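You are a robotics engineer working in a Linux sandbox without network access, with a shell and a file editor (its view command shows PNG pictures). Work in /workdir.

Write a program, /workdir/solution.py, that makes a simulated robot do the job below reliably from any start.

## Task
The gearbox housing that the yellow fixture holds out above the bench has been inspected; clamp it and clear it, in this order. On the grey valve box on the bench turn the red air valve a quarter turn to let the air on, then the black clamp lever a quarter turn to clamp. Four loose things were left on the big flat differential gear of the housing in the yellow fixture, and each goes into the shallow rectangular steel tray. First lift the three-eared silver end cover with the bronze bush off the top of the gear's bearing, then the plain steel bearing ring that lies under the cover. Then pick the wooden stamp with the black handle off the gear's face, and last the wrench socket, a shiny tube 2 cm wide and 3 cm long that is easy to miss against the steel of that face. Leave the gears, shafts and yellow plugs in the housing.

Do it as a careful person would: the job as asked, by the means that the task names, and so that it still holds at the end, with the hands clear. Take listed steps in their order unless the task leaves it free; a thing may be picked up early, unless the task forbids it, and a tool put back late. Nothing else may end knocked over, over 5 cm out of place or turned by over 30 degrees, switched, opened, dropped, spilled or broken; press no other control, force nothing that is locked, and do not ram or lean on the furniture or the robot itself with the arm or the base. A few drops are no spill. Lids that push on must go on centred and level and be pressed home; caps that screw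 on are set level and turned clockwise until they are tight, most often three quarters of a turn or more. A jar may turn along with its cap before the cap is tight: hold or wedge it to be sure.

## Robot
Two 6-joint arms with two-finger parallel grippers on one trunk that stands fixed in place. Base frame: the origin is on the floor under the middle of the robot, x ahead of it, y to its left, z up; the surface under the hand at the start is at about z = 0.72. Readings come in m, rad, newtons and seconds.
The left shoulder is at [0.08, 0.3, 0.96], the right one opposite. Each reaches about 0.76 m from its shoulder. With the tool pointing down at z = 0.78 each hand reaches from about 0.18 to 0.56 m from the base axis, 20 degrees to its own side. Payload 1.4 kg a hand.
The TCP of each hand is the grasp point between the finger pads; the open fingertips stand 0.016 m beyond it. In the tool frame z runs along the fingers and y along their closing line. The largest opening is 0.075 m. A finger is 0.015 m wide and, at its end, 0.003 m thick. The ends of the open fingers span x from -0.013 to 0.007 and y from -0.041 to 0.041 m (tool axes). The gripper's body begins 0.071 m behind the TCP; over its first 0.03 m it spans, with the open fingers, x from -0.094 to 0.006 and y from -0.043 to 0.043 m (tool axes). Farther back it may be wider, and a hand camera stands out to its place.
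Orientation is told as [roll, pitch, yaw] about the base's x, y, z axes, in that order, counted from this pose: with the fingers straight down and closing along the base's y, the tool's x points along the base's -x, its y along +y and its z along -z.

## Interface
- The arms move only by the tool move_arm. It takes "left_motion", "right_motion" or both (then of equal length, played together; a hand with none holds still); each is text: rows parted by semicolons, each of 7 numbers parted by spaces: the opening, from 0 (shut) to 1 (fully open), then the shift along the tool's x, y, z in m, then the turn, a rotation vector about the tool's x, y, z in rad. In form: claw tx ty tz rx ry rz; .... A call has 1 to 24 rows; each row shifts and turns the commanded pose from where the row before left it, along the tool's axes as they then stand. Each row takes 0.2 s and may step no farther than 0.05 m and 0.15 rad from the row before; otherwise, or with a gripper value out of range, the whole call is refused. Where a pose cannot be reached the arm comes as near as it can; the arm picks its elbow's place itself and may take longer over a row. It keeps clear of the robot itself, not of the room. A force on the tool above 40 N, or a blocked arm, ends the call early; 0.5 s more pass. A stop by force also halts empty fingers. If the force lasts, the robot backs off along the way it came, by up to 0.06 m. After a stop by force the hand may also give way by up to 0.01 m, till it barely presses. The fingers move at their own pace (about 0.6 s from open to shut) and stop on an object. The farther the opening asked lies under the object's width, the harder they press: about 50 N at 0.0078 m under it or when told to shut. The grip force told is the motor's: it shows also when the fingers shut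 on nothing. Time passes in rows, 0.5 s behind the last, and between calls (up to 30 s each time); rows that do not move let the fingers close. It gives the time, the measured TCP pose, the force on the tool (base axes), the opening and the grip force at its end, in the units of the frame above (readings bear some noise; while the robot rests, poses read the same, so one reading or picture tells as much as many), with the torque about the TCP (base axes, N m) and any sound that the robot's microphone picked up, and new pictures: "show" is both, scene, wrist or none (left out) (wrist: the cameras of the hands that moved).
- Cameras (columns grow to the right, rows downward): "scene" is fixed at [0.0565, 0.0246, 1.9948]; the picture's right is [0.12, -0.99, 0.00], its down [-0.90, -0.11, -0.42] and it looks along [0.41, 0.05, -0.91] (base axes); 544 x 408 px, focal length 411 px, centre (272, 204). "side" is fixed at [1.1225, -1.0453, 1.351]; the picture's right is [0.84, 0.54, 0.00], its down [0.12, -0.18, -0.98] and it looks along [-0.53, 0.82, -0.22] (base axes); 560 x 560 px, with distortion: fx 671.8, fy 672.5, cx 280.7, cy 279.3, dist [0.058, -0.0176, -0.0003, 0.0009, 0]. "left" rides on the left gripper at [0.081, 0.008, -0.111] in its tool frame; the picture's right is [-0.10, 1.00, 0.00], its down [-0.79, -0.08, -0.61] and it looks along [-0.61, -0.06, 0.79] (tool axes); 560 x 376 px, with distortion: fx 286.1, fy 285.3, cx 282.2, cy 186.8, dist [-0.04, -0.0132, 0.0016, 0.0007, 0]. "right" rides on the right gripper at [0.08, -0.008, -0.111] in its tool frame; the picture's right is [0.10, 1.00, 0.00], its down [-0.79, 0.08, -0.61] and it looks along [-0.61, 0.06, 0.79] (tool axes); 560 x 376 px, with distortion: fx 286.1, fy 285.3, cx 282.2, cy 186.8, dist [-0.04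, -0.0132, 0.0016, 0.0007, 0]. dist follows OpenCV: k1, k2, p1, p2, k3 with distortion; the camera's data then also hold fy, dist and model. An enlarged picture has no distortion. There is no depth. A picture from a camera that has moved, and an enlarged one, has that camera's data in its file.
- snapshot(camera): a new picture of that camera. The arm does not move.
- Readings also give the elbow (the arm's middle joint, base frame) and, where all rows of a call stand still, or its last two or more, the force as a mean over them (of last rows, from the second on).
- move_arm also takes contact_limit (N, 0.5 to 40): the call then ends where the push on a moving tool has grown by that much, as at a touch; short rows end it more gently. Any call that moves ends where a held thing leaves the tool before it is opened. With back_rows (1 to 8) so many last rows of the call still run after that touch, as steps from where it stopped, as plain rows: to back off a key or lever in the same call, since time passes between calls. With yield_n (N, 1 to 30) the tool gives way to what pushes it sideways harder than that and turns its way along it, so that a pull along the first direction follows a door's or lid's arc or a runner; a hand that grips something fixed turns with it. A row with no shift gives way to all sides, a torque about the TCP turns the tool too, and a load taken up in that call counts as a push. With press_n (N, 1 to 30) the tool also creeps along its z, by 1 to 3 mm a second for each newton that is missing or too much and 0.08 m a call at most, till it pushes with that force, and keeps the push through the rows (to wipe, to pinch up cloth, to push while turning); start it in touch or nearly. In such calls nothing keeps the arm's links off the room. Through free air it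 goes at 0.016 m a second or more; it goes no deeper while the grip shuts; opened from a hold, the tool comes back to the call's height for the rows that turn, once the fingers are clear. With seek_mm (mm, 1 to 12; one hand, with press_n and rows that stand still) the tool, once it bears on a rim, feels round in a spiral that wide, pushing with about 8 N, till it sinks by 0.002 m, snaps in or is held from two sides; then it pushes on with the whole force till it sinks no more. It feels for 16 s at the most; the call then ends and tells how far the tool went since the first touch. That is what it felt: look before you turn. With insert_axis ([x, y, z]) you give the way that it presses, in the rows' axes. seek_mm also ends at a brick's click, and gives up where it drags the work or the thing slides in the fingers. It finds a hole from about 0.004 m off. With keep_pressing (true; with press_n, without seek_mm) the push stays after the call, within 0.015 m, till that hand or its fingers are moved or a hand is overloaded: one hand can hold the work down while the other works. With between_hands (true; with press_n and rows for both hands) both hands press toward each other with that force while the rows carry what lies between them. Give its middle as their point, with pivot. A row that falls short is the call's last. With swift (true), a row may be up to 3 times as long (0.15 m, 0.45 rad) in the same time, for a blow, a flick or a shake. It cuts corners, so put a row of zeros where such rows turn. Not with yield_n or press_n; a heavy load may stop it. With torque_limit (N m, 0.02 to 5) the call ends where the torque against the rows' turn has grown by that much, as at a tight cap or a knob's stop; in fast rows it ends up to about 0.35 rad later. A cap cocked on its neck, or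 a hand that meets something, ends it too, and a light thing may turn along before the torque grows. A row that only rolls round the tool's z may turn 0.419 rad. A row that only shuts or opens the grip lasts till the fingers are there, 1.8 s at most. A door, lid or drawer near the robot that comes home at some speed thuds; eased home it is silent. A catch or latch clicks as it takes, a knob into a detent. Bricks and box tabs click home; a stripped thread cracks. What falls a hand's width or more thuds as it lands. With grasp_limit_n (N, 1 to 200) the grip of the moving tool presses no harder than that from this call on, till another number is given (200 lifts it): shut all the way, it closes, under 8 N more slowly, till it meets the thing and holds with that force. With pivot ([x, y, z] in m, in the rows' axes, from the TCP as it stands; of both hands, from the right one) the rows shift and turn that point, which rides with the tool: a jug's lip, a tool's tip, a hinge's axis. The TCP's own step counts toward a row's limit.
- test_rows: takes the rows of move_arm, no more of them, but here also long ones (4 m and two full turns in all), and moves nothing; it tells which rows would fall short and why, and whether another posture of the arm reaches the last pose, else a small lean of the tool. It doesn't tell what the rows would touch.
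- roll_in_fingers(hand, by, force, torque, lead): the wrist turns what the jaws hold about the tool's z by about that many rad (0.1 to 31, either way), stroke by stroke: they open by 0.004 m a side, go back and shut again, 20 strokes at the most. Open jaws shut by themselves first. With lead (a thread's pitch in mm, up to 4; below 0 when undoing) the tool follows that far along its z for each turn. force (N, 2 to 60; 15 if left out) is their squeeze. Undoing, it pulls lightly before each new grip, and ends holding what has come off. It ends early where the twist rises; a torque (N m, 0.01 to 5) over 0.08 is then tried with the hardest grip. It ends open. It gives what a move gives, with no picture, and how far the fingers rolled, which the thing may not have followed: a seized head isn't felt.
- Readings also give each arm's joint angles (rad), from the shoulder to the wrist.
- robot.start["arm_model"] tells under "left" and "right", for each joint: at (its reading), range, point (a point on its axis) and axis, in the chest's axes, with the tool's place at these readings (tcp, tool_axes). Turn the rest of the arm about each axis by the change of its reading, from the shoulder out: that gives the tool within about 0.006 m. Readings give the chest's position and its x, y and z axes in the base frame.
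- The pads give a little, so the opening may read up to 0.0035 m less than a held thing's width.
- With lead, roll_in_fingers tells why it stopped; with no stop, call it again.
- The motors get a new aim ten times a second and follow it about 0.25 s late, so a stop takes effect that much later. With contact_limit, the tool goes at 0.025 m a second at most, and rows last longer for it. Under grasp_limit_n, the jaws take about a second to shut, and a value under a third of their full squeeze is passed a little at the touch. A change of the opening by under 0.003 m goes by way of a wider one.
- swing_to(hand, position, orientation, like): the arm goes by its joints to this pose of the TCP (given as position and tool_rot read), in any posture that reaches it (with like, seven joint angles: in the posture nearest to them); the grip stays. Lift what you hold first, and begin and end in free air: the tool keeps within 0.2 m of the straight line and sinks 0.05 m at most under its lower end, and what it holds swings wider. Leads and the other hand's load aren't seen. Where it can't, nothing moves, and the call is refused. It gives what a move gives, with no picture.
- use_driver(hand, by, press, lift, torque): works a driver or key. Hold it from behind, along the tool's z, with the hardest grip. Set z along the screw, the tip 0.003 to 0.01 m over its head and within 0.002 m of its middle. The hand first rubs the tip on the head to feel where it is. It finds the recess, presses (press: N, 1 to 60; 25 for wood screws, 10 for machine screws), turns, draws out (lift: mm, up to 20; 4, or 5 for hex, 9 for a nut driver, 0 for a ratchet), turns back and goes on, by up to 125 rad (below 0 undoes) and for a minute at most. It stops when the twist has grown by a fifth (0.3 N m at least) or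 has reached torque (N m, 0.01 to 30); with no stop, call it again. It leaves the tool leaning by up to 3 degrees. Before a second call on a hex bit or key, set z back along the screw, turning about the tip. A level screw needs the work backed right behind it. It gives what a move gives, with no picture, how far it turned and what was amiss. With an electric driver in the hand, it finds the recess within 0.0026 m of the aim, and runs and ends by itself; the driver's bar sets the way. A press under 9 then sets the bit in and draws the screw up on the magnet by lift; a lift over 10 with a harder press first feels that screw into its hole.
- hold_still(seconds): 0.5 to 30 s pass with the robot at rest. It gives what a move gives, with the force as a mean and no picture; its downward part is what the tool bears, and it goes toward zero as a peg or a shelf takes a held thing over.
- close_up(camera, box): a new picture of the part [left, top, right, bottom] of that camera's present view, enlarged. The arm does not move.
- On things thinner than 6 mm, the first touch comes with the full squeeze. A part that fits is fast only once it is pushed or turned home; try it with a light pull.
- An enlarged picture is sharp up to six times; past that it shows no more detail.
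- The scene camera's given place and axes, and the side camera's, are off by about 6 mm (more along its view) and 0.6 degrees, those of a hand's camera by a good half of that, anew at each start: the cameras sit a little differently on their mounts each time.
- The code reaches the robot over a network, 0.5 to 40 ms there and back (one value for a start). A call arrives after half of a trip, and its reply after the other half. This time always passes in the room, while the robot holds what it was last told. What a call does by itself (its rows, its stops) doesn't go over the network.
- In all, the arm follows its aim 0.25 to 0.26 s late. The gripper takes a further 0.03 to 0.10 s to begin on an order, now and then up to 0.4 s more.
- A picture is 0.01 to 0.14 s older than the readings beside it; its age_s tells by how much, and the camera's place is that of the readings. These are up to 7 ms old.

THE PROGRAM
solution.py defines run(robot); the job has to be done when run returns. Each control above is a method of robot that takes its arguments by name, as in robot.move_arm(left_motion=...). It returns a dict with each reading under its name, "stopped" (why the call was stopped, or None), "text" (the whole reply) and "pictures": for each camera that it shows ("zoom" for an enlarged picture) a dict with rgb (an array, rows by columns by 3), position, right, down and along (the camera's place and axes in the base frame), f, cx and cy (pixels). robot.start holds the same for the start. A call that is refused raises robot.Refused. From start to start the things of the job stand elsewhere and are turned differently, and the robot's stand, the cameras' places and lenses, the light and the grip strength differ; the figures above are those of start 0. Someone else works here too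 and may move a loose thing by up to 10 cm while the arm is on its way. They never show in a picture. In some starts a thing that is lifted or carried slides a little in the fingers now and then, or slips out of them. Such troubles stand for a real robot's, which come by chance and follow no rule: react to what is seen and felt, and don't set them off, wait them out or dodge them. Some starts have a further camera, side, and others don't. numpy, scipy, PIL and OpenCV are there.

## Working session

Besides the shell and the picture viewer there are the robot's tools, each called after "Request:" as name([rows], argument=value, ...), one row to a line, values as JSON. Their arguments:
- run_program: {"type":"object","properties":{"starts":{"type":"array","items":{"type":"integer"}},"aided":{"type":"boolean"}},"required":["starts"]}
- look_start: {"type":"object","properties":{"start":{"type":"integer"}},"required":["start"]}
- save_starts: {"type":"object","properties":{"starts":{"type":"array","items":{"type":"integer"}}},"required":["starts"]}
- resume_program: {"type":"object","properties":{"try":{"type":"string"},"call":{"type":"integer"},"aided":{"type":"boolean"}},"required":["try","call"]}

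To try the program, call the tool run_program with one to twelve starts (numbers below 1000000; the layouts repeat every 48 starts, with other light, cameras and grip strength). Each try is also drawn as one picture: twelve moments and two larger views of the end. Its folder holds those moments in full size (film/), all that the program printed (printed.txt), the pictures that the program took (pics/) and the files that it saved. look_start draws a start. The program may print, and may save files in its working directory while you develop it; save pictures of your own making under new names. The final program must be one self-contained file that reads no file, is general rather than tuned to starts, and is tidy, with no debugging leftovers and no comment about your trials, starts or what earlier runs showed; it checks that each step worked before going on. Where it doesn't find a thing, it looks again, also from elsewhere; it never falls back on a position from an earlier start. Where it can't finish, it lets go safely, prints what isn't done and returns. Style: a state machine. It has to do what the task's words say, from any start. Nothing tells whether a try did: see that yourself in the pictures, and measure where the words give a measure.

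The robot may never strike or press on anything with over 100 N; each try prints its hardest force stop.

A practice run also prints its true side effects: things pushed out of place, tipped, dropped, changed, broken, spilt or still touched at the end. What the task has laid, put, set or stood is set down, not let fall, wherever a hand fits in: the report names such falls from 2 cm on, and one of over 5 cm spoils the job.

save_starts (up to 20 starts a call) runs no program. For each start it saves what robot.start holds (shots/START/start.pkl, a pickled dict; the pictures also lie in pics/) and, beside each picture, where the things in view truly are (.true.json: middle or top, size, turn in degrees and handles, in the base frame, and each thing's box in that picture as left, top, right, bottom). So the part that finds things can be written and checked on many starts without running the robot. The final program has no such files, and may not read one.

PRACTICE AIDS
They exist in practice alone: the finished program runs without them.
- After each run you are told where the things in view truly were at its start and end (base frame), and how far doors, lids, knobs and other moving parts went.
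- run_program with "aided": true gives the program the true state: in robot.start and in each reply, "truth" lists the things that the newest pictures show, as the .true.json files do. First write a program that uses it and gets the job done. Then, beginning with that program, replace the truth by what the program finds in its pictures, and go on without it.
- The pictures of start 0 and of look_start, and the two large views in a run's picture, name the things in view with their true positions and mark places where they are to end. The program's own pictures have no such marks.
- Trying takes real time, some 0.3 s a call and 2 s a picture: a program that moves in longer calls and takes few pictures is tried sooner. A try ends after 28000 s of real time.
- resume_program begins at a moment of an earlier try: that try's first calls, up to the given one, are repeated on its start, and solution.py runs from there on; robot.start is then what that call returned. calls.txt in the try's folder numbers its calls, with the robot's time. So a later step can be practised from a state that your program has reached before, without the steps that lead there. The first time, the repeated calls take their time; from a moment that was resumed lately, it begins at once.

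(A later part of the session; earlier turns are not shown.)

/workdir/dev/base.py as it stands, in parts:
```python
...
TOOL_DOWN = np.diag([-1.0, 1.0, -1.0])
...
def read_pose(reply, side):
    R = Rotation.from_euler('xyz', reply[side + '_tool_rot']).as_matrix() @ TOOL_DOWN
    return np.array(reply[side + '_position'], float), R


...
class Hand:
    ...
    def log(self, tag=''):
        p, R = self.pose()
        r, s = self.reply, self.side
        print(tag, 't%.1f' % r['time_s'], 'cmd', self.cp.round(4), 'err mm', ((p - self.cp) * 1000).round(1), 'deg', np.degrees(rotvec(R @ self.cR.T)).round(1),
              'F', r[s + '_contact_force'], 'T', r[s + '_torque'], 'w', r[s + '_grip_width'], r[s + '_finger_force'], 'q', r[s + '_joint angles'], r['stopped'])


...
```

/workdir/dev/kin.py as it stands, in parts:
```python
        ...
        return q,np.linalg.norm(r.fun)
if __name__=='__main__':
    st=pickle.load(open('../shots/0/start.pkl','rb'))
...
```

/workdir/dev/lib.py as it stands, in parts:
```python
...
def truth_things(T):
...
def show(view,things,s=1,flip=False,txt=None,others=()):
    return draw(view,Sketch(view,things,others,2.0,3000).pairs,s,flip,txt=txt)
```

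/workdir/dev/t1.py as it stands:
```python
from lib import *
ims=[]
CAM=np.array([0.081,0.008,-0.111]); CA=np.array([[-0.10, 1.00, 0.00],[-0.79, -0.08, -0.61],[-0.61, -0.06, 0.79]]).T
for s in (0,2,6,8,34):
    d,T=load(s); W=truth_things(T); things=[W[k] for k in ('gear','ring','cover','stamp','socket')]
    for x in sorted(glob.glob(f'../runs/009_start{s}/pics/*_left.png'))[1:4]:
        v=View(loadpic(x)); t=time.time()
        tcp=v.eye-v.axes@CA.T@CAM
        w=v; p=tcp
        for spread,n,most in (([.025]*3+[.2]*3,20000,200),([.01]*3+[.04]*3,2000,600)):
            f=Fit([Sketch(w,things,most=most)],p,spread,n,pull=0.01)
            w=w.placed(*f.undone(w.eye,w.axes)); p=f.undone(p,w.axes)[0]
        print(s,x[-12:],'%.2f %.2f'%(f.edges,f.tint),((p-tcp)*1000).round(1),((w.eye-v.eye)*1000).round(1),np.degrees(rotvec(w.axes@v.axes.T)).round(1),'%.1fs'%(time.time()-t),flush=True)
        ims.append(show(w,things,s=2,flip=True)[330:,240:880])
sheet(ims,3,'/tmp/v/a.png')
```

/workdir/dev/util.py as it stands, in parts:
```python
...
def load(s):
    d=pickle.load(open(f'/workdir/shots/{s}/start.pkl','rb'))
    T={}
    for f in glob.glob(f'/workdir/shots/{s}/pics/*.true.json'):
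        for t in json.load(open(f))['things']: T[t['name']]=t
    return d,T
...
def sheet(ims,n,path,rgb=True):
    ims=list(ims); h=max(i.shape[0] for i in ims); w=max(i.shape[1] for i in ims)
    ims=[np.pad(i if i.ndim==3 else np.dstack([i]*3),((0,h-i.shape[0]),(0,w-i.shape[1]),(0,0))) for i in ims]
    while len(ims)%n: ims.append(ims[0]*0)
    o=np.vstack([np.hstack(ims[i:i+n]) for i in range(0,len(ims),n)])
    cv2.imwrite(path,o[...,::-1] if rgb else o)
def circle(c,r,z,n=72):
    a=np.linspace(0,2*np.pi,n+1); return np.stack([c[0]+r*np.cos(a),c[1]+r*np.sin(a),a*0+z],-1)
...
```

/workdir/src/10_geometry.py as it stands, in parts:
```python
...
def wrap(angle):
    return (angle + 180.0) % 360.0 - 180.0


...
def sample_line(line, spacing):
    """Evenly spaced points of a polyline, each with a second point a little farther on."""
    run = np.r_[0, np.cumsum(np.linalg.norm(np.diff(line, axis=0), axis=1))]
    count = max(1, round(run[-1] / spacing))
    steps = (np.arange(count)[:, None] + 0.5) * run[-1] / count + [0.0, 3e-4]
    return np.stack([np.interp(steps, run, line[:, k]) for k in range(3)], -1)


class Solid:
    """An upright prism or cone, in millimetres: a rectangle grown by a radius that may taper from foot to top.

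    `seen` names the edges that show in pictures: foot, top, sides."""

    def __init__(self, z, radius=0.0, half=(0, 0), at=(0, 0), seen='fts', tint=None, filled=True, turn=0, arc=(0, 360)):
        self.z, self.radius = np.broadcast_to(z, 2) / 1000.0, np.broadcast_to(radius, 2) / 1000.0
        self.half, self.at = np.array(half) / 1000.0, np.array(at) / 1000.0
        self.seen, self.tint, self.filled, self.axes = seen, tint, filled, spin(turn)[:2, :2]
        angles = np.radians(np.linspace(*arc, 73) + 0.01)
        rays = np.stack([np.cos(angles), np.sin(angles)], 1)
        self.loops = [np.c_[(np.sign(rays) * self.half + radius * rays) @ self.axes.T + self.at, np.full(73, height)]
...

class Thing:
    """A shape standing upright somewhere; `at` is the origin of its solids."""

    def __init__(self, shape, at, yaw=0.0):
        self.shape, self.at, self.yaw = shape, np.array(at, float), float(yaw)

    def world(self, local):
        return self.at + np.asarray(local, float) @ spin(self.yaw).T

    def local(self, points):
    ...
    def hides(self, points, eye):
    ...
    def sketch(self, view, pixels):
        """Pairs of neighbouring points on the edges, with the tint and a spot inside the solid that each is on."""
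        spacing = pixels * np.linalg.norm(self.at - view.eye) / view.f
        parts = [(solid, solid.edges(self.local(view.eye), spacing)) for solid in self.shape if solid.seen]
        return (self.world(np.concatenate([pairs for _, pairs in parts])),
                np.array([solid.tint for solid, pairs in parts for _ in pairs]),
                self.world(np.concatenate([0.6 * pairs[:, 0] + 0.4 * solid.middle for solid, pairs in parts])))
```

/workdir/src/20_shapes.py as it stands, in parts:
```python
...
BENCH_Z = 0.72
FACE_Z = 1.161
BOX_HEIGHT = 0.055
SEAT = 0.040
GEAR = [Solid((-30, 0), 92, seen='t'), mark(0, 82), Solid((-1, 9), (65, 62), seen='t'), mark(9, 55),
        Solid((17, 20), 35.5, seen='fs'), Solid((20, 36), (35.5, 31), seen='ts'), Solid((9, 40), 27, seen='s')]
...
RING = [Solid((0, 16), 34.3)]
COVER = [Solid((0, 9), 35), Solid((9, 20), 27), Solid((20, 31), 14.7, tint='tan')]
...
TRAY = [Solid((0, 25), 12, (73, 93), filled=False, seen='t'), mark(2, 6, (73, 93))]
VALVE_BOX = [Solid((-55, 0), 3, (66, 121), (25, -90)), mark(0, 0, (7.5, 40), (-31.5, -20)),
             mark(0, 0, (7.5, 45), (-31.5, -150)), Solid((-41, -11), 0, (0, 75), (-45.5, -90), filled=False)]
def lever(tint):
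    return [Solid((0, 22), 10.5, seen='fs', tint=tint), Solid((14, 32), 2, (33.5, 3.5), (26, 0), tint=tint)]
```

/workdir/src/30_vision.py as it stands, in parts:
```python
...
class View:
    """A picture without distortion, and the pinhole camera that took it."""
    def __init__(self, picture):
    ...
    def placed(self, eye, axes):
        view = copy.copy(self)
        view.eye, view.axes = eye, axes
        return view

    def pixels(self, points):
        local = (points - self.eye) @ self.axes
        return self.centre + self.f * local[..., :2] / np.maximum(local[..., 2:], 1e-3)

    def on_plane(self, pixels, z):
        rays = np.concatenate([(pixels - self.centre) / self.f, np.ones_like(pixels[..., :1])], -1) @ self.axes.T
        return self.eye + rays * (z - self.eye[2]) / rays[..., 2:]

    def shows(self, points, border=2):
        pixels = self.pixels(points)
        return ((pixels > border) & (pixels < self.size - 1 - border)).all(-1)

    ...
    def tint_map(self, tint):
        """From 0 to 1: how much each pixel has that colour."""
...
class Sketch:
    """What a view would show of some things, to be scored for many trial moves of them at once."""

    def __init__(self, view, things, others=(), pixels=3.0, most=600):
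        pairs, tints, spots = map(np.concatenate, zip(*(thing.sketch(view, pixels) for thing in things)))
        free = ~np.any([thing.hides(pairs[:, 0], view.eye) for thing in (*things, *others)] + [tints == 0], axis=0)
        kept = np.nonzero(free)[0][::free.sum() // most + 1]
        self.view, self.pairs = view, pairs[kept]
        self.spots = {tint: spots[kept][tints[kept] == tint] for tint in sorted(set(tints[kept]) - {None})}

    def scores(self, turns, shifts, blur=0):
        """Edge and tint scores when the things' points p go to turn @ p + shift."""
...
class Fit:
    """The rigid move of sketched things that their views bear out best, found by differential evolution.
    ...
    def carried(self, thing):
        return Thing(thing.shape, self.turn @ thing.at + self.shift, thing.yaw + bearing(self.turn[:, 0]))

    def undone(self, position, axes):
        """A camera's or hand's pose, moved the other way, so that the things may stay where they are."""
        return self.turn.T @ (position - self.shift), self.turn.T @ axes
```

```bash
cd /workdir; python - <<'E'
s=open('src/30_vision.py').read()
s=s.replace('''    def __init__(self, view, things, others=(), pixels=3.0, most=600):
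        pairs, tints, spots = map(np.concatenate, zip(*(thing.sketch(view, pixels) for thing in things)))
        free = ~np.any([thing.hides(pairs[:, 0], view.eye) for thing in (*things, *others)] + [tints == 0], axis=0)
''','''    def __init__(self, view, things, others=(), border=4, most=600):
        pairs, tints, spots = map(np.concatenate, zip(*(thing.sketch(view, 3.0) for thing in things)))
        free = view.shows(pairs[:, 0], border)
        for thing in (*things, *others):
            free[free] = ~thing.hides(pairs[free, 0], view.eye)
''')
open('src/30_vision.py','w').write(s)
E
cd dev; sed -i 's/Sketch(view,things,others,2.0,3000)/Sketch(view,things,others,0,3000)/' lib.py
sed -i 's/20000,200),/20000,200,-60),/; s/2000,600))/2000,600,5))/; s/for spread,n,most in/for spread,n,most,border in/; s/most=most/most=most,border=border/; s/if 0: pass//' t1.py; sed -i 's/ims.append(show(w,things,s=2,flip=True)\[330:,240:880\])/if s in (0,8,34): ims.append(show(w,things,s=2,flip=True)[330:,240:880])/' t1.py; python t1.py
```

```text
0 005_left.png 0.39 0.71 [-6.3  2.  -3.9] [-5.7  6.2 -0.3] [ 0.9  1.3 -1.7] 1.3s
0 008_left.png 0.35 0.71 [-5.9 -0.6 -5.8] [-6.4  1.  -2.5] [ 1.4  0.9 -0.3] 1.1s
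0 010_left.png 0.34 0.74 [-2.9  2.3 -6.8] [-2.2  6.2 -4.3] [ 1.3  0.6 -1.4] 1.2s
2 005_left.png 0.39 0.70 [  9.    2.5 -11.8] [ 8.   5.6 -2.7] [ 1.6  3.5 -1. ] 0.9s
2 008_left.png 0.37 0.73 [ 10.5  -1.4 -15. ] [ 8.3 -0.9 -8.7] [0.9 2.7 0.1] 1.0s
2 010_left.png 0.33 0.70 [ 13.6   2.1 -13.7] [12.4  7.6 -6.5] [ 2.1  2.7 -1.7] 1.2s
6 005_left.png 0.41 0.73 [  9.1  -5.9 -16.4] [ 6.6 -6.3 -5.1] [-1.5  5.5 -0.1] 0.9s
6 008_left.png 0.34 0.75 [ 10.8  -4.3 -18.1] [  8.4  -3.3 -10.3] [-2.4  5.2 -1.4] 0.8s
6 010_left.png 0.35 0.70 [ 13.5   3.6 -17.1] [14.4 12.6 -9.6] [-1.4  4.9 -5.7] 0.8s
8 005_left.png 0.40 0.72 [  5.8  -4.7 -29.9] [  1.4  -7.3 -11.1] [-2.2  9.   0.8] 0.9s
8 008_left.png 0.41 0.70 [ 12.3   3.3 -31.5] [  9.2   7.6 -16. ] [-2.5  9.  -3. ] 0.9s
8 010_left.png 0.40 0.68 [ 15.    4.2 -35.6] [  6.3   3.4 -20. ] [-1.7  9.  -0.5] 0.8s
34 005_left.png 0.35 0.69 [-5.3 -3.6 -7.9] [-8.  -8.8 -3.5] [-3.8  3.1  1.4] 0.8s
34 008_left.png 0.32 0.72 [-1.3 12.7 -6.7] [ 1.5 21.6 -0.7] [-2.5  4.5 -5.5] 0.8s
34 010_left.png 0.27 0.73 [-0.2  9.2 -8.3] [-0.5 16.3 -0.4] [-2.3  5.6 -5.2] 0.8s
```

View /tmp/v/a.png

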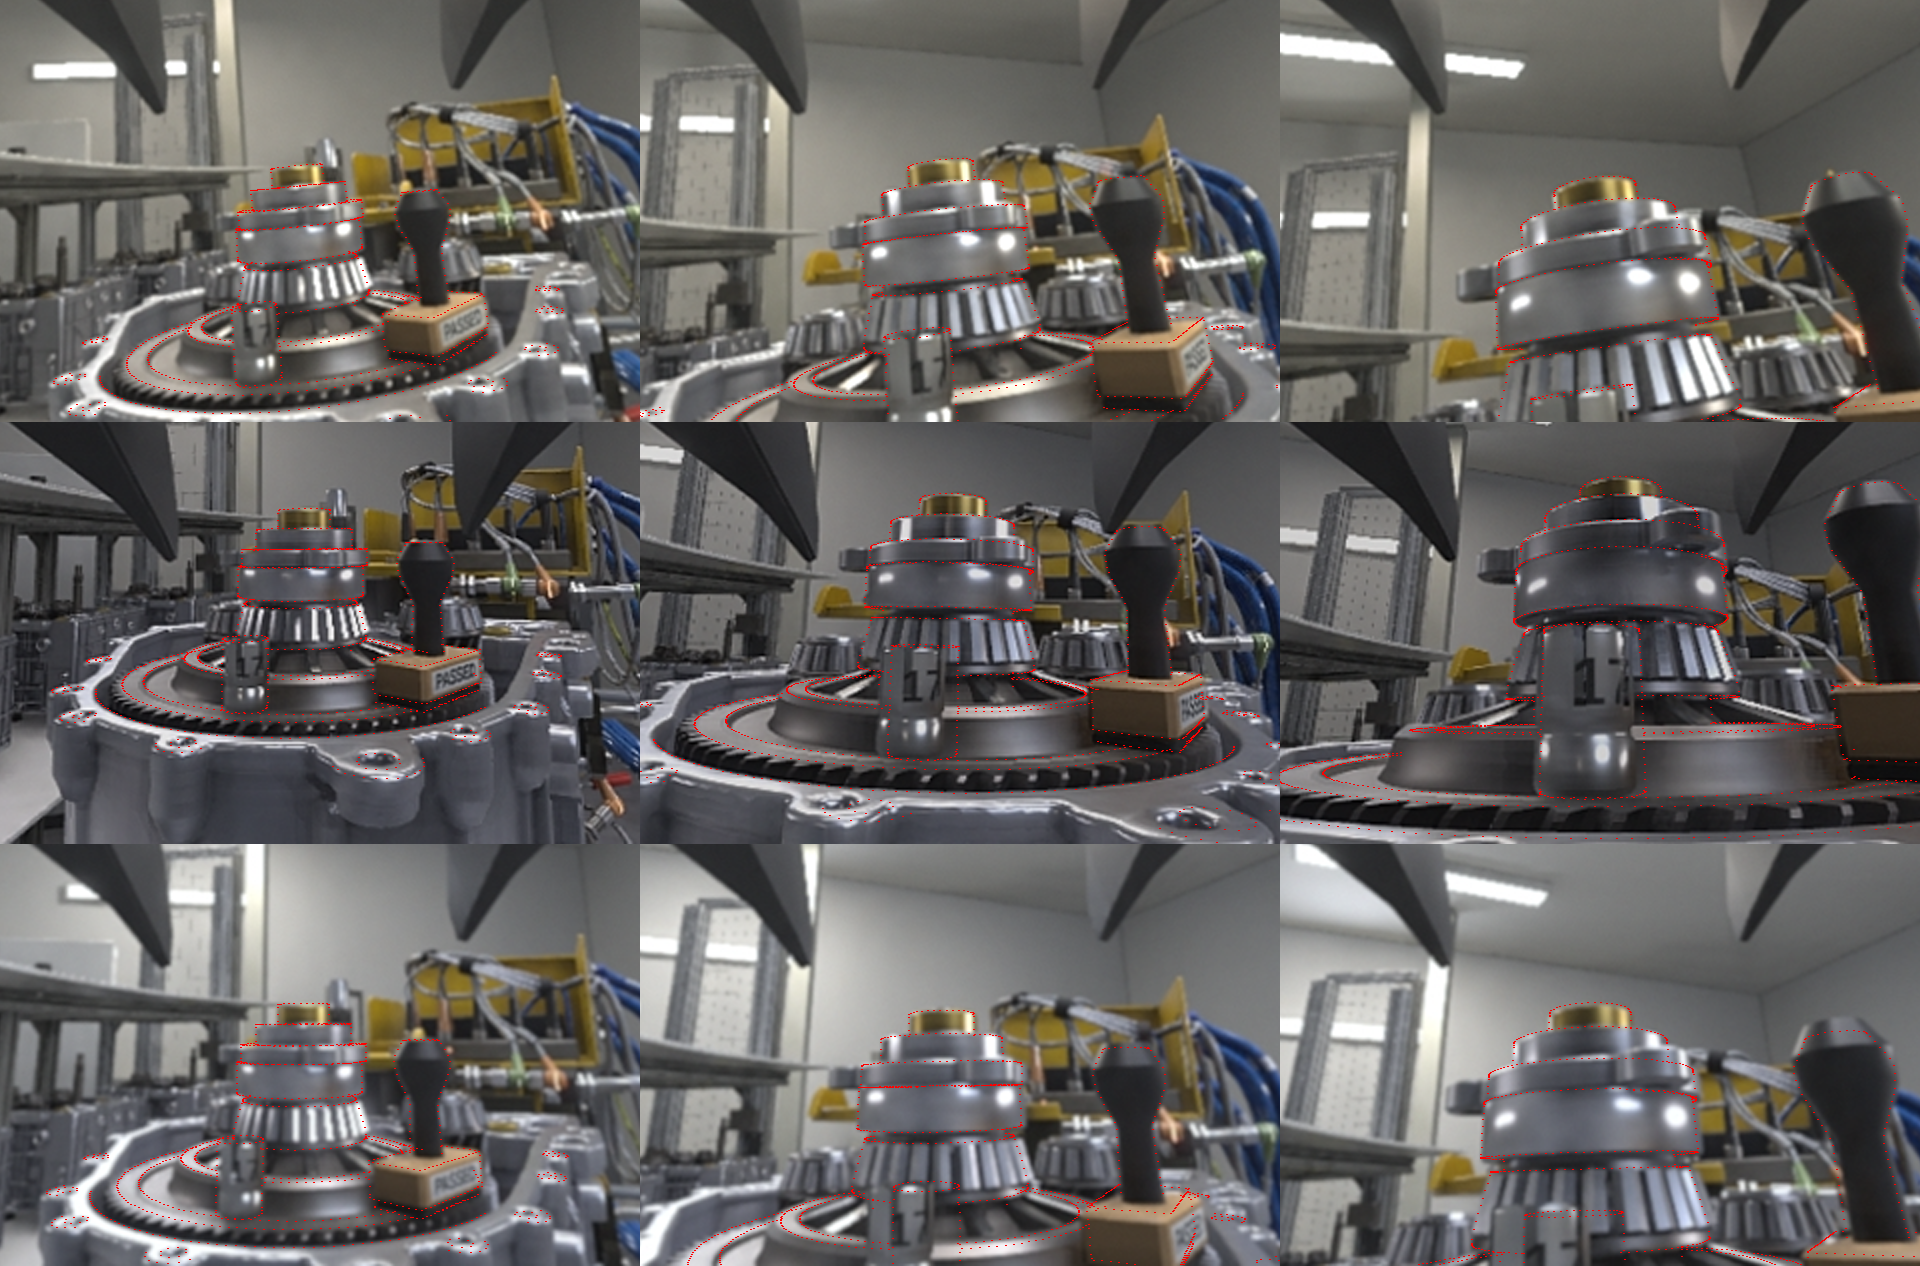

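```bash
cd /workdir/dev; cat > t5.py <<'E'
from lib import *
def toolview(d,side):
    R=Rotation.from_euler('xyz',d[side+'_tool_rot']).as_matrix()@TOOL_DOWN; p=np.array(d[side+'_position'])
    v=View(d['pictures'][side]); return v.placed(R.T@(v.eye-p),R.T@v.axes)
if __name__=='__main__':
  k=6; ims=[]
  for side in ('left','right'):
    acc=[[],[],[]]
    for s in range(48):
        d,T=load(s); v=toolview(d,side)
        if s<3: print(side,v.eye,v.f,d[side+'_grip_width'])
        Z,Y=np.meshgrid(np.arange(-75*k,30*k)/k/1000,np.arange(-70*k,70*k)/k/1000)
        Z2,X=np.meshgrid(np.arange(-75*k,30*k)/k/1000,np.arange(-50*k,20*k)/k/1000)
        for a,P in zip(acc,(np.stack([Z*0+0.006,Y,Z],-1),np.stack([X,X*0+0.0375,Z2],-1),np.stack([X,X*0-0.0375,Z2],-1))):
            uv=v.pixels(P).astype(np.float32); g=v.rgb.mean(2).astype(np.float32); g=g/np.median(g[:100])
            a.append(cv2.remap(g,uv[...,0],uv[...,1],cv2.INTER_LINEAR))
    m=[np.clip(np.median(a,0)*170,0,255).astype(np.uint8) for a in acc]
    m=[np.dstack([i]*3).copy() for i in m]
    for i,lo in zip(m,(-70,-50,-50)):
        for z in range(-70,30,10):
            cv2.putText(i,str(z),((z+75)*k-8,12),0,0.4,(255,255,0),1)
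            for y in range(lo,70,10):
                cv2.circle(i,((z+75)*k,(y-lo)*k),1,(255,0,0),-1)
                if z==-70: cv2.putText(i,str(y),(0,(y-lo)*k+4),0,0.4,(255,255,0),1)
    ims+=[m[0],np.vstack(m[1:])]
  sheet(ims[:2]+ims[2:3],3,'/tmp/v/a.png')
E
python t5.py
```

```text
left [ 0.0801  0.0078 -0.1111] 286.1 0.0754
left [ 0.0807  0.0082 -0.1106] 286.1 0.0748
left [ 0.0804  0.0078 -0.111 ] 286.1 0.0749
right [ 0.0807 -0.0077 -0.1116] 286.1 0.0748
right [ 0.0803 -0.0081 -0.1112] 286.1 0.0751
right [ 0.08   -0.008  -0.1114] 286.1 0.0751
```

View /tmp/v/a.png

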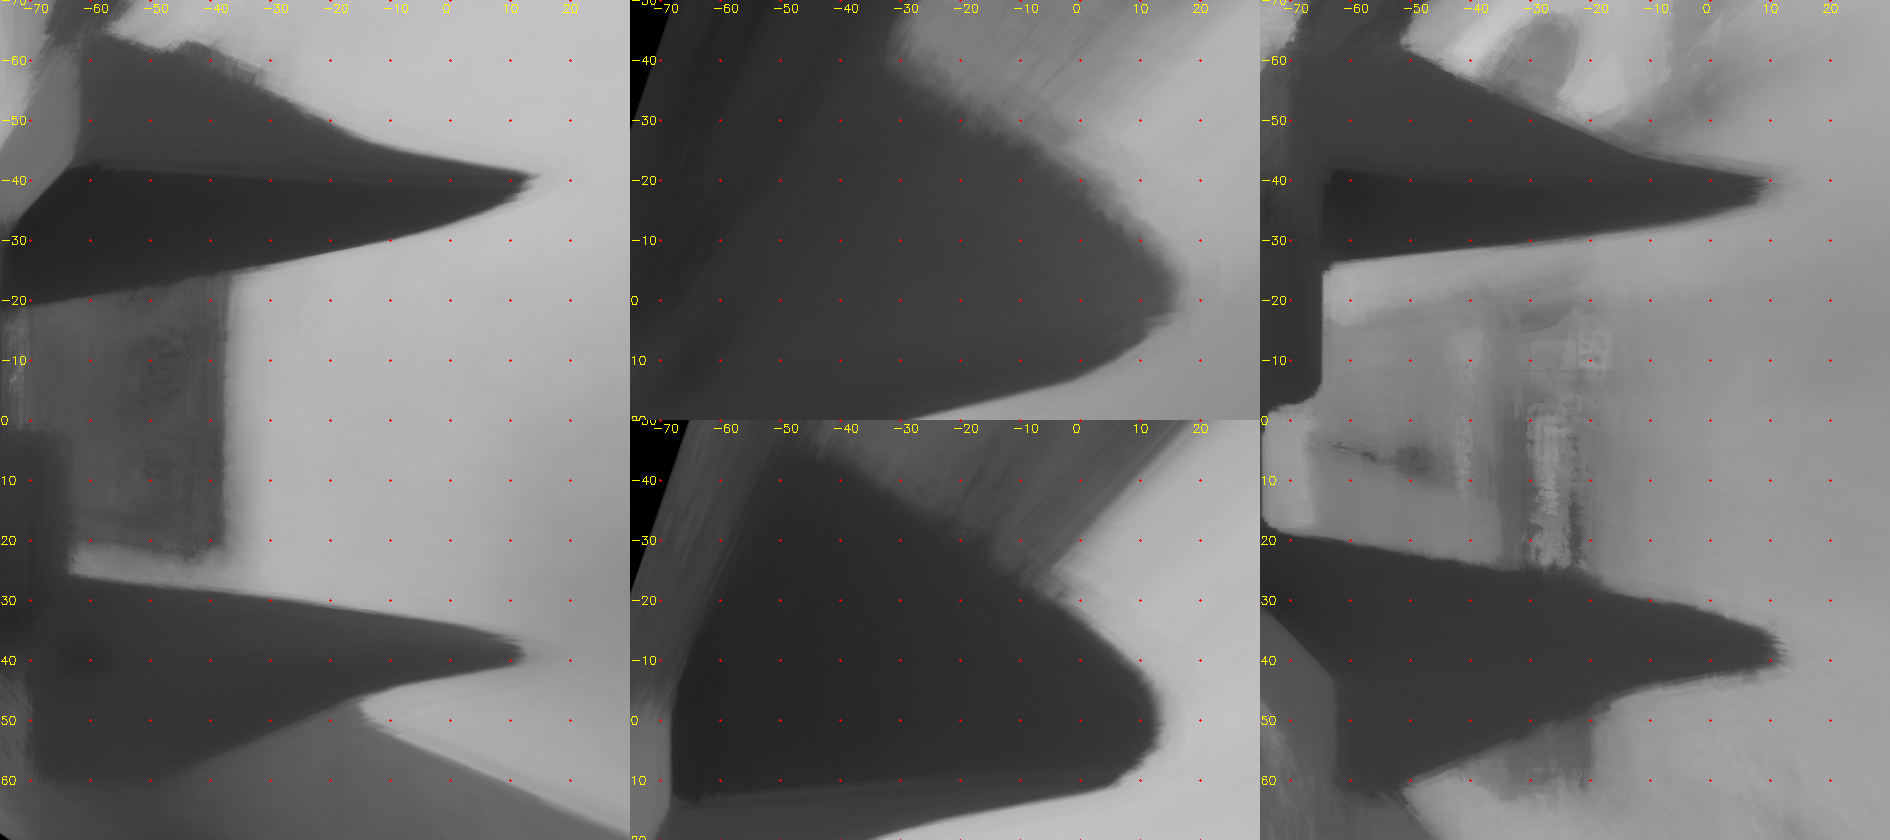

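```bash
cd /workdir; python - <<'E'
s=open('src/10_geometry.py').read()
s=s.replace('''class Thing:
''','''class Wire:
    """An edge through given points, in millimetres."""
    seen, tint, filled, middle = True, None, False, np.zeros(3)

    def __init__(self, points):
        self.points = np.array(points) / 1000.0

    def edges(self, eye, spacing):
        return sample_line(self.points, spacing)


class Thing:
''')
open('src/10_geometry.py','w').write(s)
E
cd dev; cat > t6.py <<'E'
from lib import *
from t5 import toolview
L=[np.array(l,float) for l in ([(6,40.2,14),(6,45,-12),(6,61,-50)],[(6,38.3,12),(6,42,-62)],[(-3,38,14),(-8,38,11),(-18,38.5,0),(-28,39,-15),(-46,41,-45)],[(6,42,-62),(6,60,-62)],[(3,40.5,15),(-2,38,15)])]
def thing(L): return Thing([Wire(l*[1,s,1]) for l in L for s in (1,-1)],[0,0,0])
V=[toolview(load(s)[0],side) for s in range(48) for side in ('left','right')]
def fitall(L):
    out=[];sc=[]
    for v in V:
        f=Fit([Sketch(v,[thing(L)],most=300)],v.eye,[.011]*3+[.012]*3,1000)
        out.append(v.placed(*f.undone(v.eye,v.axes))); sc.append(f.edges)
    return out,np.array(sc)
I=np.eye(3)[None]
def total(L,W,k):
    th=thing([L[k]]); return np.mean([Sketch(w,[th]).scores(I,np.zeros((1,3)),0)[0,0] for w in W])
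for it in range(3):
    t=time.time(); W,sc=fitall(L)
    off=np.array([w.eye-v.eye for w,v in zip(W,V)])*1000
    print('score',np.percentile(sc,[0,10,50,90]).round(2),'off',off[::2].mean(0).round(1),off[1::2].mean(0).round(1),off.std(0).round(1),np.abs(off).max(0).round(1),time.time()-t,flush=True)
    print([round(total(L,W,k),2) for k in range(len(L))])
    if it==2: break
    for k,l in enumerate(L):
        best=total(L,W[::2],k)
        for step in (1.0,0.4):
          for i in range(len(l)):
            for ax in ((1,2) if k!=2 else (0,2)):
                for sg in (1,-1):
                    for rep in range(3):
                        l[i,ax]+=sg*step; n=total(L,W[::2],k)
                        if n>best+0.004 and l[i,2]<16.5: best=n
                        else: l[i,ax]-=sg*step; break
    print([l.round(1).tolist() for l in L])
sheet([show(w,[thing(L)],s=2,flip=True)[80:520,100:960] for w in [W[i] for i in np.argsort(sc)[[0,1,2,48]]]],2,'/tmp/v/a.png')
E
python t6.py
```

```text
score [0.48 0.52 0.59 0.66] off [ 1.3  0.3 -3.4] [ 1.8 -0.6 -2.3] [3.1 2.3 3.4] [ 8.7  7.7 12.2] 17.157607316970825
[np.float64(0.9), np.float64(0.51), np.float64(0.53), np.float64(0.1), np.float64(0.32)]
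[[[6.0, 41.2, 14.0], [6.0, 45.0, -11.0], [6.0, 61.0, -50.0]], [[6.0, 37.3, 12.0], [6.0, 42.0, -57.8]], [[0.0, 38.0, 14.0], [-6.0, 38.0, 11.0], [-18.0, 38.5, 0.0], [-31.0, 39.0, -15.0], [-50.2, 41.0, -40.8]], [[6.0, 42.0, -63.0], [6.0, 60.0, -62.4]], [[3.0, 38.5, 14.0], [-2.0, 39.0, 15.0]]]
score [0.64 0.68 0.77 0.85] off [ 1.1  0.3 -2.4] [ 2.1 -0.4 -2.8] [3.2 2.3 3.4] [ 8.7  8.  11.5] 6.190133333206177
[np.float64(0.99), np.float64(0.62), np.float64(0.81), np.float64(0.18), np.float64(0.93)]
[[[6.0, 41.2, 14.0], [6.0, 45.0, -11.0], [6.0, 61.0, -49.0]], [[6.0, 37.3, 11.0], [6.0, 42.0, -56.8]], [[0.0, 38.0, 14.0], [-6.0, 38.0, 12.0], [-18.0, 38.5, 0.0], [-31.2, 39.0, -15.0], [-53.2, 41.0, -38.8]], [[6.0, 45.0, -63.6], [6.0, 60.0, -63.2]], [[3.0, 38.5, 15.0], [-2.0, 39.0, 16.0]]]
score [0.66 0.76 0.84 0.92] off [ 1.1  0.2 -2.3] [ 2.1 -0.4 -2.4] [3.2 2.3 3.5] [ 8.8  8.  11.2] 7.537701606750488
[np.float64(1.01), np.float64(0.63), np.float64(0.92), np.float64(0.49), np.float64(1.02)]
```

View /tmp/v/a.png

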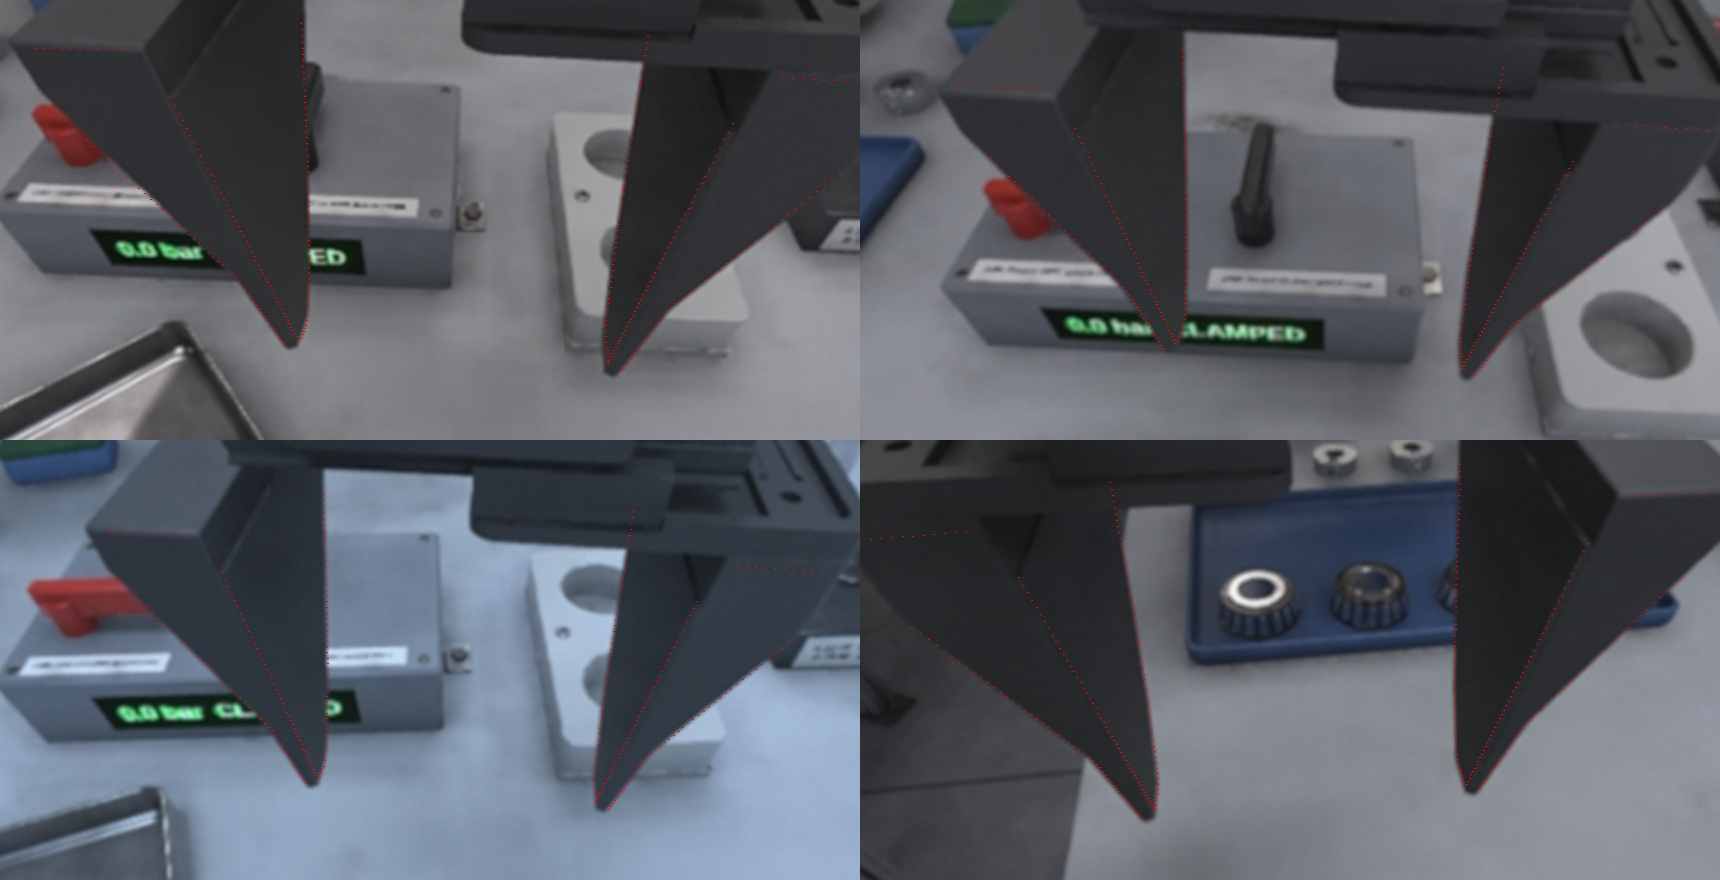

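```bash
cd /workdir; cat >> src/20_shapes.py <<'E'


FINGER_EDGES = [[(4.4, 41.2, 16.3), (4.4, 45, -8.7), (4.4, 61, -46.7)], [(4.4, 37.3, 13.3), (4.4, 42, -54.5)],
                [(1.4, 38.5, 17.3), (-1.6, 38, 16.5), (-7.6, 38, 14.3), (-19.6, 38.5, 2.3), (-32.8, 39, -12.7),
                 (-48, 40.4, -29)], [(4.4, 45, -61.2), (4.4, 60, -60.9)]]
OPEN_FINGERS = [Wire(np.array(edge) * [1, side, 1]) for edge in FINGER_EDGES for side in (1, -1)]
E
cat >> src/30_vision.py <<'E'


def seek(views, things, reach, swing=0.0, others=(), samples=2000, allowed=None):
    """The things, slid together by up to reach (m) and turned by up to swing (deg) to fit the views, and the fit."""
    for narrow in (False, True):
        spread = np.r_[np.broadcast_to(reach, 2), 0, 0, 0, math.radians(swing)]
        if narrow:
            spread = np.minimum(spread, [0.004, 0.004, 0, 0, 0, 0.08])
        sketches = [Sketch(view, things, others, *((4, 600) if narrow else (-999, 150))) for view in views]
        fit = Fit(sketches, things[0].at, spread, 500 if narrow else samples, 0.005, allowed)
        things = [fit.carried(thing) for thing in things]
    return things, fit


def blobs(view, tint, z):
    """Where the patches of a tint lie, if they are at height z; the largest first."""
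    _, _, stats, middles = cv2.connectedComponentsWithStats(np.uint8(view.tint_map(tint) > 0.5))
    areas = stats[1:, cv2.CC_STAT_AREA]
    return [view.on_plane(middles[1 + k], z) for k in np.argsort(-areas)[:8] if areas[k] >= 8]
E
cd dev; cat > t7.py <<'E'
from lib import *
import sys
for s in [*range(48),48,67,96,115,1019,5003][int(sys.argv[1])::2]:
    d,T=load(s); W=truth_things(T); v=View(d['pictures']['scene']); t=time.time()
    at=np.array([0.6,0,FACE_Z])
    (g,_,c),f=seek([v],[Thing(GEAR,at),Thing(RING,at+UP*SEAT),Thing(COVER,at+UP*(SEAT+.016))],(0.3,0.6),samples=30000)
    o='%d gear %s %.2f %.2f %.1fs'%(s,((g.at-W['gear'].at)[:2]*1000).round(),f.edges,f.tint,time.time()-t); t=time.time()
    res=[]
    for b in blobs(v,'red',BENCH_Z+BOX_HEIGHT+0.025):
        p=b-UP*0.025
        res.append(seek([v],[Thing(VALVE_BOX,p),Thing(lever('red'),p,-90),Thing(lever('black'),p+[0,-0.125,0])],0.035,100,samples=4000))
    res.sort(key=lambda r:-r[1].edges); (b,_,_),f=res[0]
    o+=' | box %s %.0f %.2f %.2f (%d, %.2f) %.1fs'%(((b.at-W['box'].at)[:2]*1000).round(),wrap(b.yaw-W['box'].yaw),f.edges,f.tint,len(res),res[1][1].edges if len(res)>1 else 0,time.time()-t); t=time.time()
    (tr,),f=seek([v],[Thing(TRAY,[0.42,0,BENCH_Z])],(0.3,0.6),90,samples=80000)
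    o+=' | tray %s %.0f %.2f %.1fs'%(((tr.at-W['tray'].at)[:2]*1000).round(),wrap(2*(tr.yaw-W['tray'].yaw))/2,f.edges,time.time()-t)
    print(o,flush=True)
E
export OMP_NUM_THREADS=1; python t7.py 0 > /tmp/o0 & python t7.py 1 > /tmp/o1; wait; sort -n /tmp/o0 /tmp/o1 | sed 's/\. /  /g; s/\.\]/]/g' | tr -s ' '
```

```text
0 gear [16 3] 0.30 0.74 0.6s | box [16 -1] 0 0.48 0.89 (4, 0.16) 1.2s | tray [14 0] 0 0.65 1.0s
1 gear [-0 -8] 0.43 0.67 0.9s | box [ 1 -5] 1 0.63 0.47 (1, 0.00) 0.3s | tray [ 2 -6] 1 0.77 0.9s
2 gear [ 5 -0] 0.47 0.44 0.7s | box [6 2] -1 0.58 0.85 (2, 0.11) 0.6s | tray [5 2] 0 0.62 0.7s
3 gear [ 5 -6] 0.38 0.70 0.6s | box [10 -6] 1 0.54 0.87 (4, 0.19) 1.1s | tray [10 -8] 0 0.68 0.8s
4 gear [ 5 -8] 0.36 0.49 0.6s | box [ 9 -2] 1 0.57 0.74 (3, 0.15) 0.8s | tray [13 -3] 1 0.57 0.8s
5 gear [ 4 -3] 0.34 0.70 0.6s | box [ 9 -4] 1 0.58 0.87 (4, 0.19) 1.0s | tray [ 9 -6] 1 0.64 0.8s
6 gear [-8 -3] 0.44 0.47 0.7s | box [-7 1] 1 0.56 0.73 (2, 0.19) 0.6s | tray [-8 -8] -1 0.41 0.9s
7 gear [-6 7] 0.47 0.54 0.7s | box [-11 19] -1 0.66 0.93 (3, 0.13) 0.9s | tray [-7 24] -0 0.68 0.8s
8 gear [ 2 -4] 0.37 0.52 0.7s | box [ 5 -6] 0 0.52 0.94 (4, 0.24) 1.1s | tray [ 4 -13] 1 0.55 0.6s
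9 gear [ 3 -3] 0.38 0.50 0.7s | box [7 1] 0 0.64 0.87 (4, 0.24) 1.1s | tray [8 1] 0 0.55 0.6s
10 gear [ 9 -0] 0.34 0.59 0.7s | box [11 -0] 1 0.53 0.79 (4, 0.18) 1.0s | tray [15 1] 0 0.45 0.9s
11 gear [ 0 -8] 0.44 0.57 0.6s | box [-3 -4] -0 0.49 0.81 (1, 0.00) 0.3s | tray [-1 -2] 1 0.63 0.6s
12 gear [ 9 13] 0.40 0.52 0.7s | box [ 9 19] -0 0.68 0.92 (1, 0.00) 0.3s | tray [10 22] -0 0.69 1.0s
13 gear [ 16 -11] 0.34 0.71 0.6s | box [ 18 -12] 0 0.60 0.87 (4, 0.15) 1.0s | tray [ 16 -12] 0 0.67 0.9s
14 gear [ 3 -1] 0.42 0.55 0.6s | box [ 3 -0] -0 0.65 0.96 (2, 0.13) 0.6s | tray [5 1] 0 0.61 0.7s
15 gear [-2 0] 0.31 0.66 0.7s | box [-7 4] -1 0.61 0.92 (4, 0.24) 1.3s | tray [-8 3] -1 0.60 0.7s
16 gear [ 13 -13] 0.32 0.64 0.6s | box [ 12 -13] -0 0.57 0.79 (4, 0.16) 1.0s | tray [ 11 -12] 0 0.61 1.2s
17 gear [ 3 -4] 0.44 0.51 1.0s | box [ 9 -4] 1 0.58 0.91 (3, 0.09) 1.0s | tray [ 8 -6] -0 0.63 0.7s
18 gear [-5 -9] 0.31 0.67 0.9s | box [-6 -3] 1 0.49 0.80 (4, 0.21) 1.1s | tray [-7 -6] 1 0.60 0.8s
19 gear [3 6] 0.44 0.47 0.7s | box [-0 9] -1 0.51 0.99 (2, 0.14) 0.7s | tray [ 0 12] 1 0.55 0.7s
20 gear [ -1 -10] 0.37 0.79 0.7s | box [-4 -5] -0 0.67 0.95 (3, 0.18) 0.8s | tray [-4 -3] -0 0.68 0.6s
21 gear [6 5] 0.39 0.52 0.8s | box [0 2] -1 0.63 0.94 (3, 0.17) 0.8s | tray [1 5] -1 0.56 0.8s
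22 gear [ 3 -3] 0.30 0.73 0.6s | box [-3 -7] 0 0.62 0.95 (4, 0.17) 1.2s | tray [-5 -6] 0 0.82 0.8s
23 gear [11 11] 0.34 0.66 0.7s | box [3 2] -0 0.52 0.59 (3, 0.19) 1.1s | tray [-3 4] -1 0.67 0.9s
24 gear [-3 -4] 0.40 0.51 0.6s | box [-0 -8] 0 0.59 0.93 (3, 0.20) 1.0s | tray [-3 -8] -0 0.60 1.1s
25 gear [-1 -8] 0.38 0.69 0.7s | box [-3 -8] -0 0.62 0.92 (3, 0.18) 0.9s | tray [ -1 -10] 1 0.49 0.9s
26 gear [ 6 -8] 0.38 0.56 0.9s | box [ 6 -15] -0 0.58 0.97 (3, 0.18) 1.3s | tray [ 6 -13] -1 0.64 1.3s
27 gear [11 -8] 0.40 0.53 0.9s | box [ 15 -14] -0 0.59 0.95 (2, 0.16) 0.8s | tray [ 13 -13] -0 0.64 1.1s
28 gear [ 8 -7] 0.39 0.65 1.2s | box [10 -8] -0 0.61 0.93 (2, 0.09) 1.0s | tray [ 9 -5] -1 0.46 1.1s
29 gear [-2 -1] 0.44 0.55 1.0s | box [-1 2] 1 0.49 0.74 (2, 0.18) 0.7s | tray [1 1] 1 0.67 1.3s
30 gear [-6 1] 0.31 0.61 0.8s | box [-6 8] 0 0.60 0.91 (4, 0.22) 1.5s | tray [-16 7] -0 0.42 0.7s
31 gear [ -2 -13] 0.34 0.66 0.9s | box [ 1 -10] 1 0.50 0.75 (3, 0.17) 1.0s | tray [ 3 -13] 1 0.53 1.2s
32 gear [-13 -2] 0.40 0.56 0.6s | box [-20 7] -0 0.53 0.66 (1, 0.00) 0.4s | tray [-17 12] -0 0.54 0.8s
33 gear [16 -0] 0.41 0.58 0.8s | box [16 -5] -0 0.49 0.64 (2, 0.12) 0.6s | tray [16 -3] 1 0.54 0.9s
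34 gear [ 5 -1] 0.47 0.37 0.8s | box [5 1] 0 0.72 0.84 (1, 0.00) 0.4s | tray [7 0] 1 0.71 0.9s
35 gear [ 0 -6] 0.49 0.48 0.7s | box [ 1 -6] -0 0.57 0.92 (2, 0.18) 0.6s | tray [ 1 -5] -1 0.69 0.7s
36 gear [-1 -5] 0.39 0.44 0.7s | box [-6 2] -0 0.47 0.92 (4, 0.23) 1.2s | tray [-4 4] -0 0.55 1.0s
37 gear [-6 -4] 0.47 0.47 0.7s | box [-5 -3] 4 0.47 0.92 (3, 0.12) 0.9s | tray [-4 -5] 1 0.60 0.7s
38 gear [ 9 -5] 0.37 0.72 0.8s | box [ 7 -6] -0 0.65 0.91 (2, 0.14) 0.6s | tray [ 4 -2] -1 0.66 0.8s
39 gear [ 5 -2] 0.43 0.55 0.7s | box [10 -1] 0 0.56 0.95 (2, 0.08) 0.8s | tray [10 -1] 1 0.69 0.8s
40 gear [8 4] 0.32 0.58 0.6s | box [9 3] 1 0.46 0.78 (4, 0.16) 1.1s | tray [7 4] 2 0.52 0.9s
41 gear [ 0 -6] 0.39 0.49 0.6s | box [ 0 -10] 0 0.51 0.88 (4, 0.28) 1.1s | tray [ 0 -9] 0 0.72 0.9s
42 gear [-5 2] 0.37 0.52 0.8s | box [-11 8] -1 0.64 0.97 (3, 0.15) 1.2s | tray [-10 10] -0 0.69 1.1s
43 gear [ 3 -0] 0.46 0.56 0.7s | box [6 3] 0 0.67 0.95 (2, 0.16) 0.7s | tray [5 2] 1 0.59 0.8s
44 gear [4 6] 0.31 0.68 0.6s | box [10 6] 1 0.50 0.83 (4, 0.16) 1.1s | tray [8 2] -0 0.71 0.9s
45 gear [-4 -5] 0.28 0.58 0.7s | box [-13 1] 0 0.54 0.61 (3, 0.25) 0.9s | tray [-18 5] -1 0.51 1.2s
46 gear [13 3] 0.43 0.51 0.9s | box [17 4] 0 0.60 0.92 (4, 0.26) 1.6s | tray [18 3] 0 0.65 0.7s
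47 gear [ 9 -5] 0.34 0.62 0.8s | box [ 4 -7] 1 0.55 0.88 (4, 0.20) 1.1s | tray [ 3 -6] -0 0.66 1.1s
48 gear [2 3] 0.36 0.49 0.7s | box [-3 -0] -0 0.53 0.88 (3, 0.14) 0.9s | tray [-5 1] 1 0.71 1.0s
67 gear [1 2] 0.47 0.50 1.0s | box [4 4] -0 0.51 0.98 (1, 0.00) 0.3s | tray [6 5] 0 0.63 0.7s
96 gear [11 4] 0.38 0.51 0.7s | box [10 7] 1 0.60 0.87 (4, 0.23) 1.1s | tray [15 5] 1 0.47 0.6s
115 gear [-4 0] 0.46 0.54 0.7s | box [-7 -2] -0 0.53 0.99 (4, 0.19) 1.1s | tray [-4 2] -1 0.45 0.8s
1019 gear [-13 -9] 0.47 0.53 0.7s | box [-17 -11] -0 0.61 0.91 (2, 0.12) 0.7s | tray [-15 -8] -1 0.65 0.7s
5003 gear [-0 2] 0.36 0.63 0.7s | box [-6 6] -0 0.65 0.87 (3, 0.09) 0.8s | tray [-8 8] -0 0.52 0.7s
```

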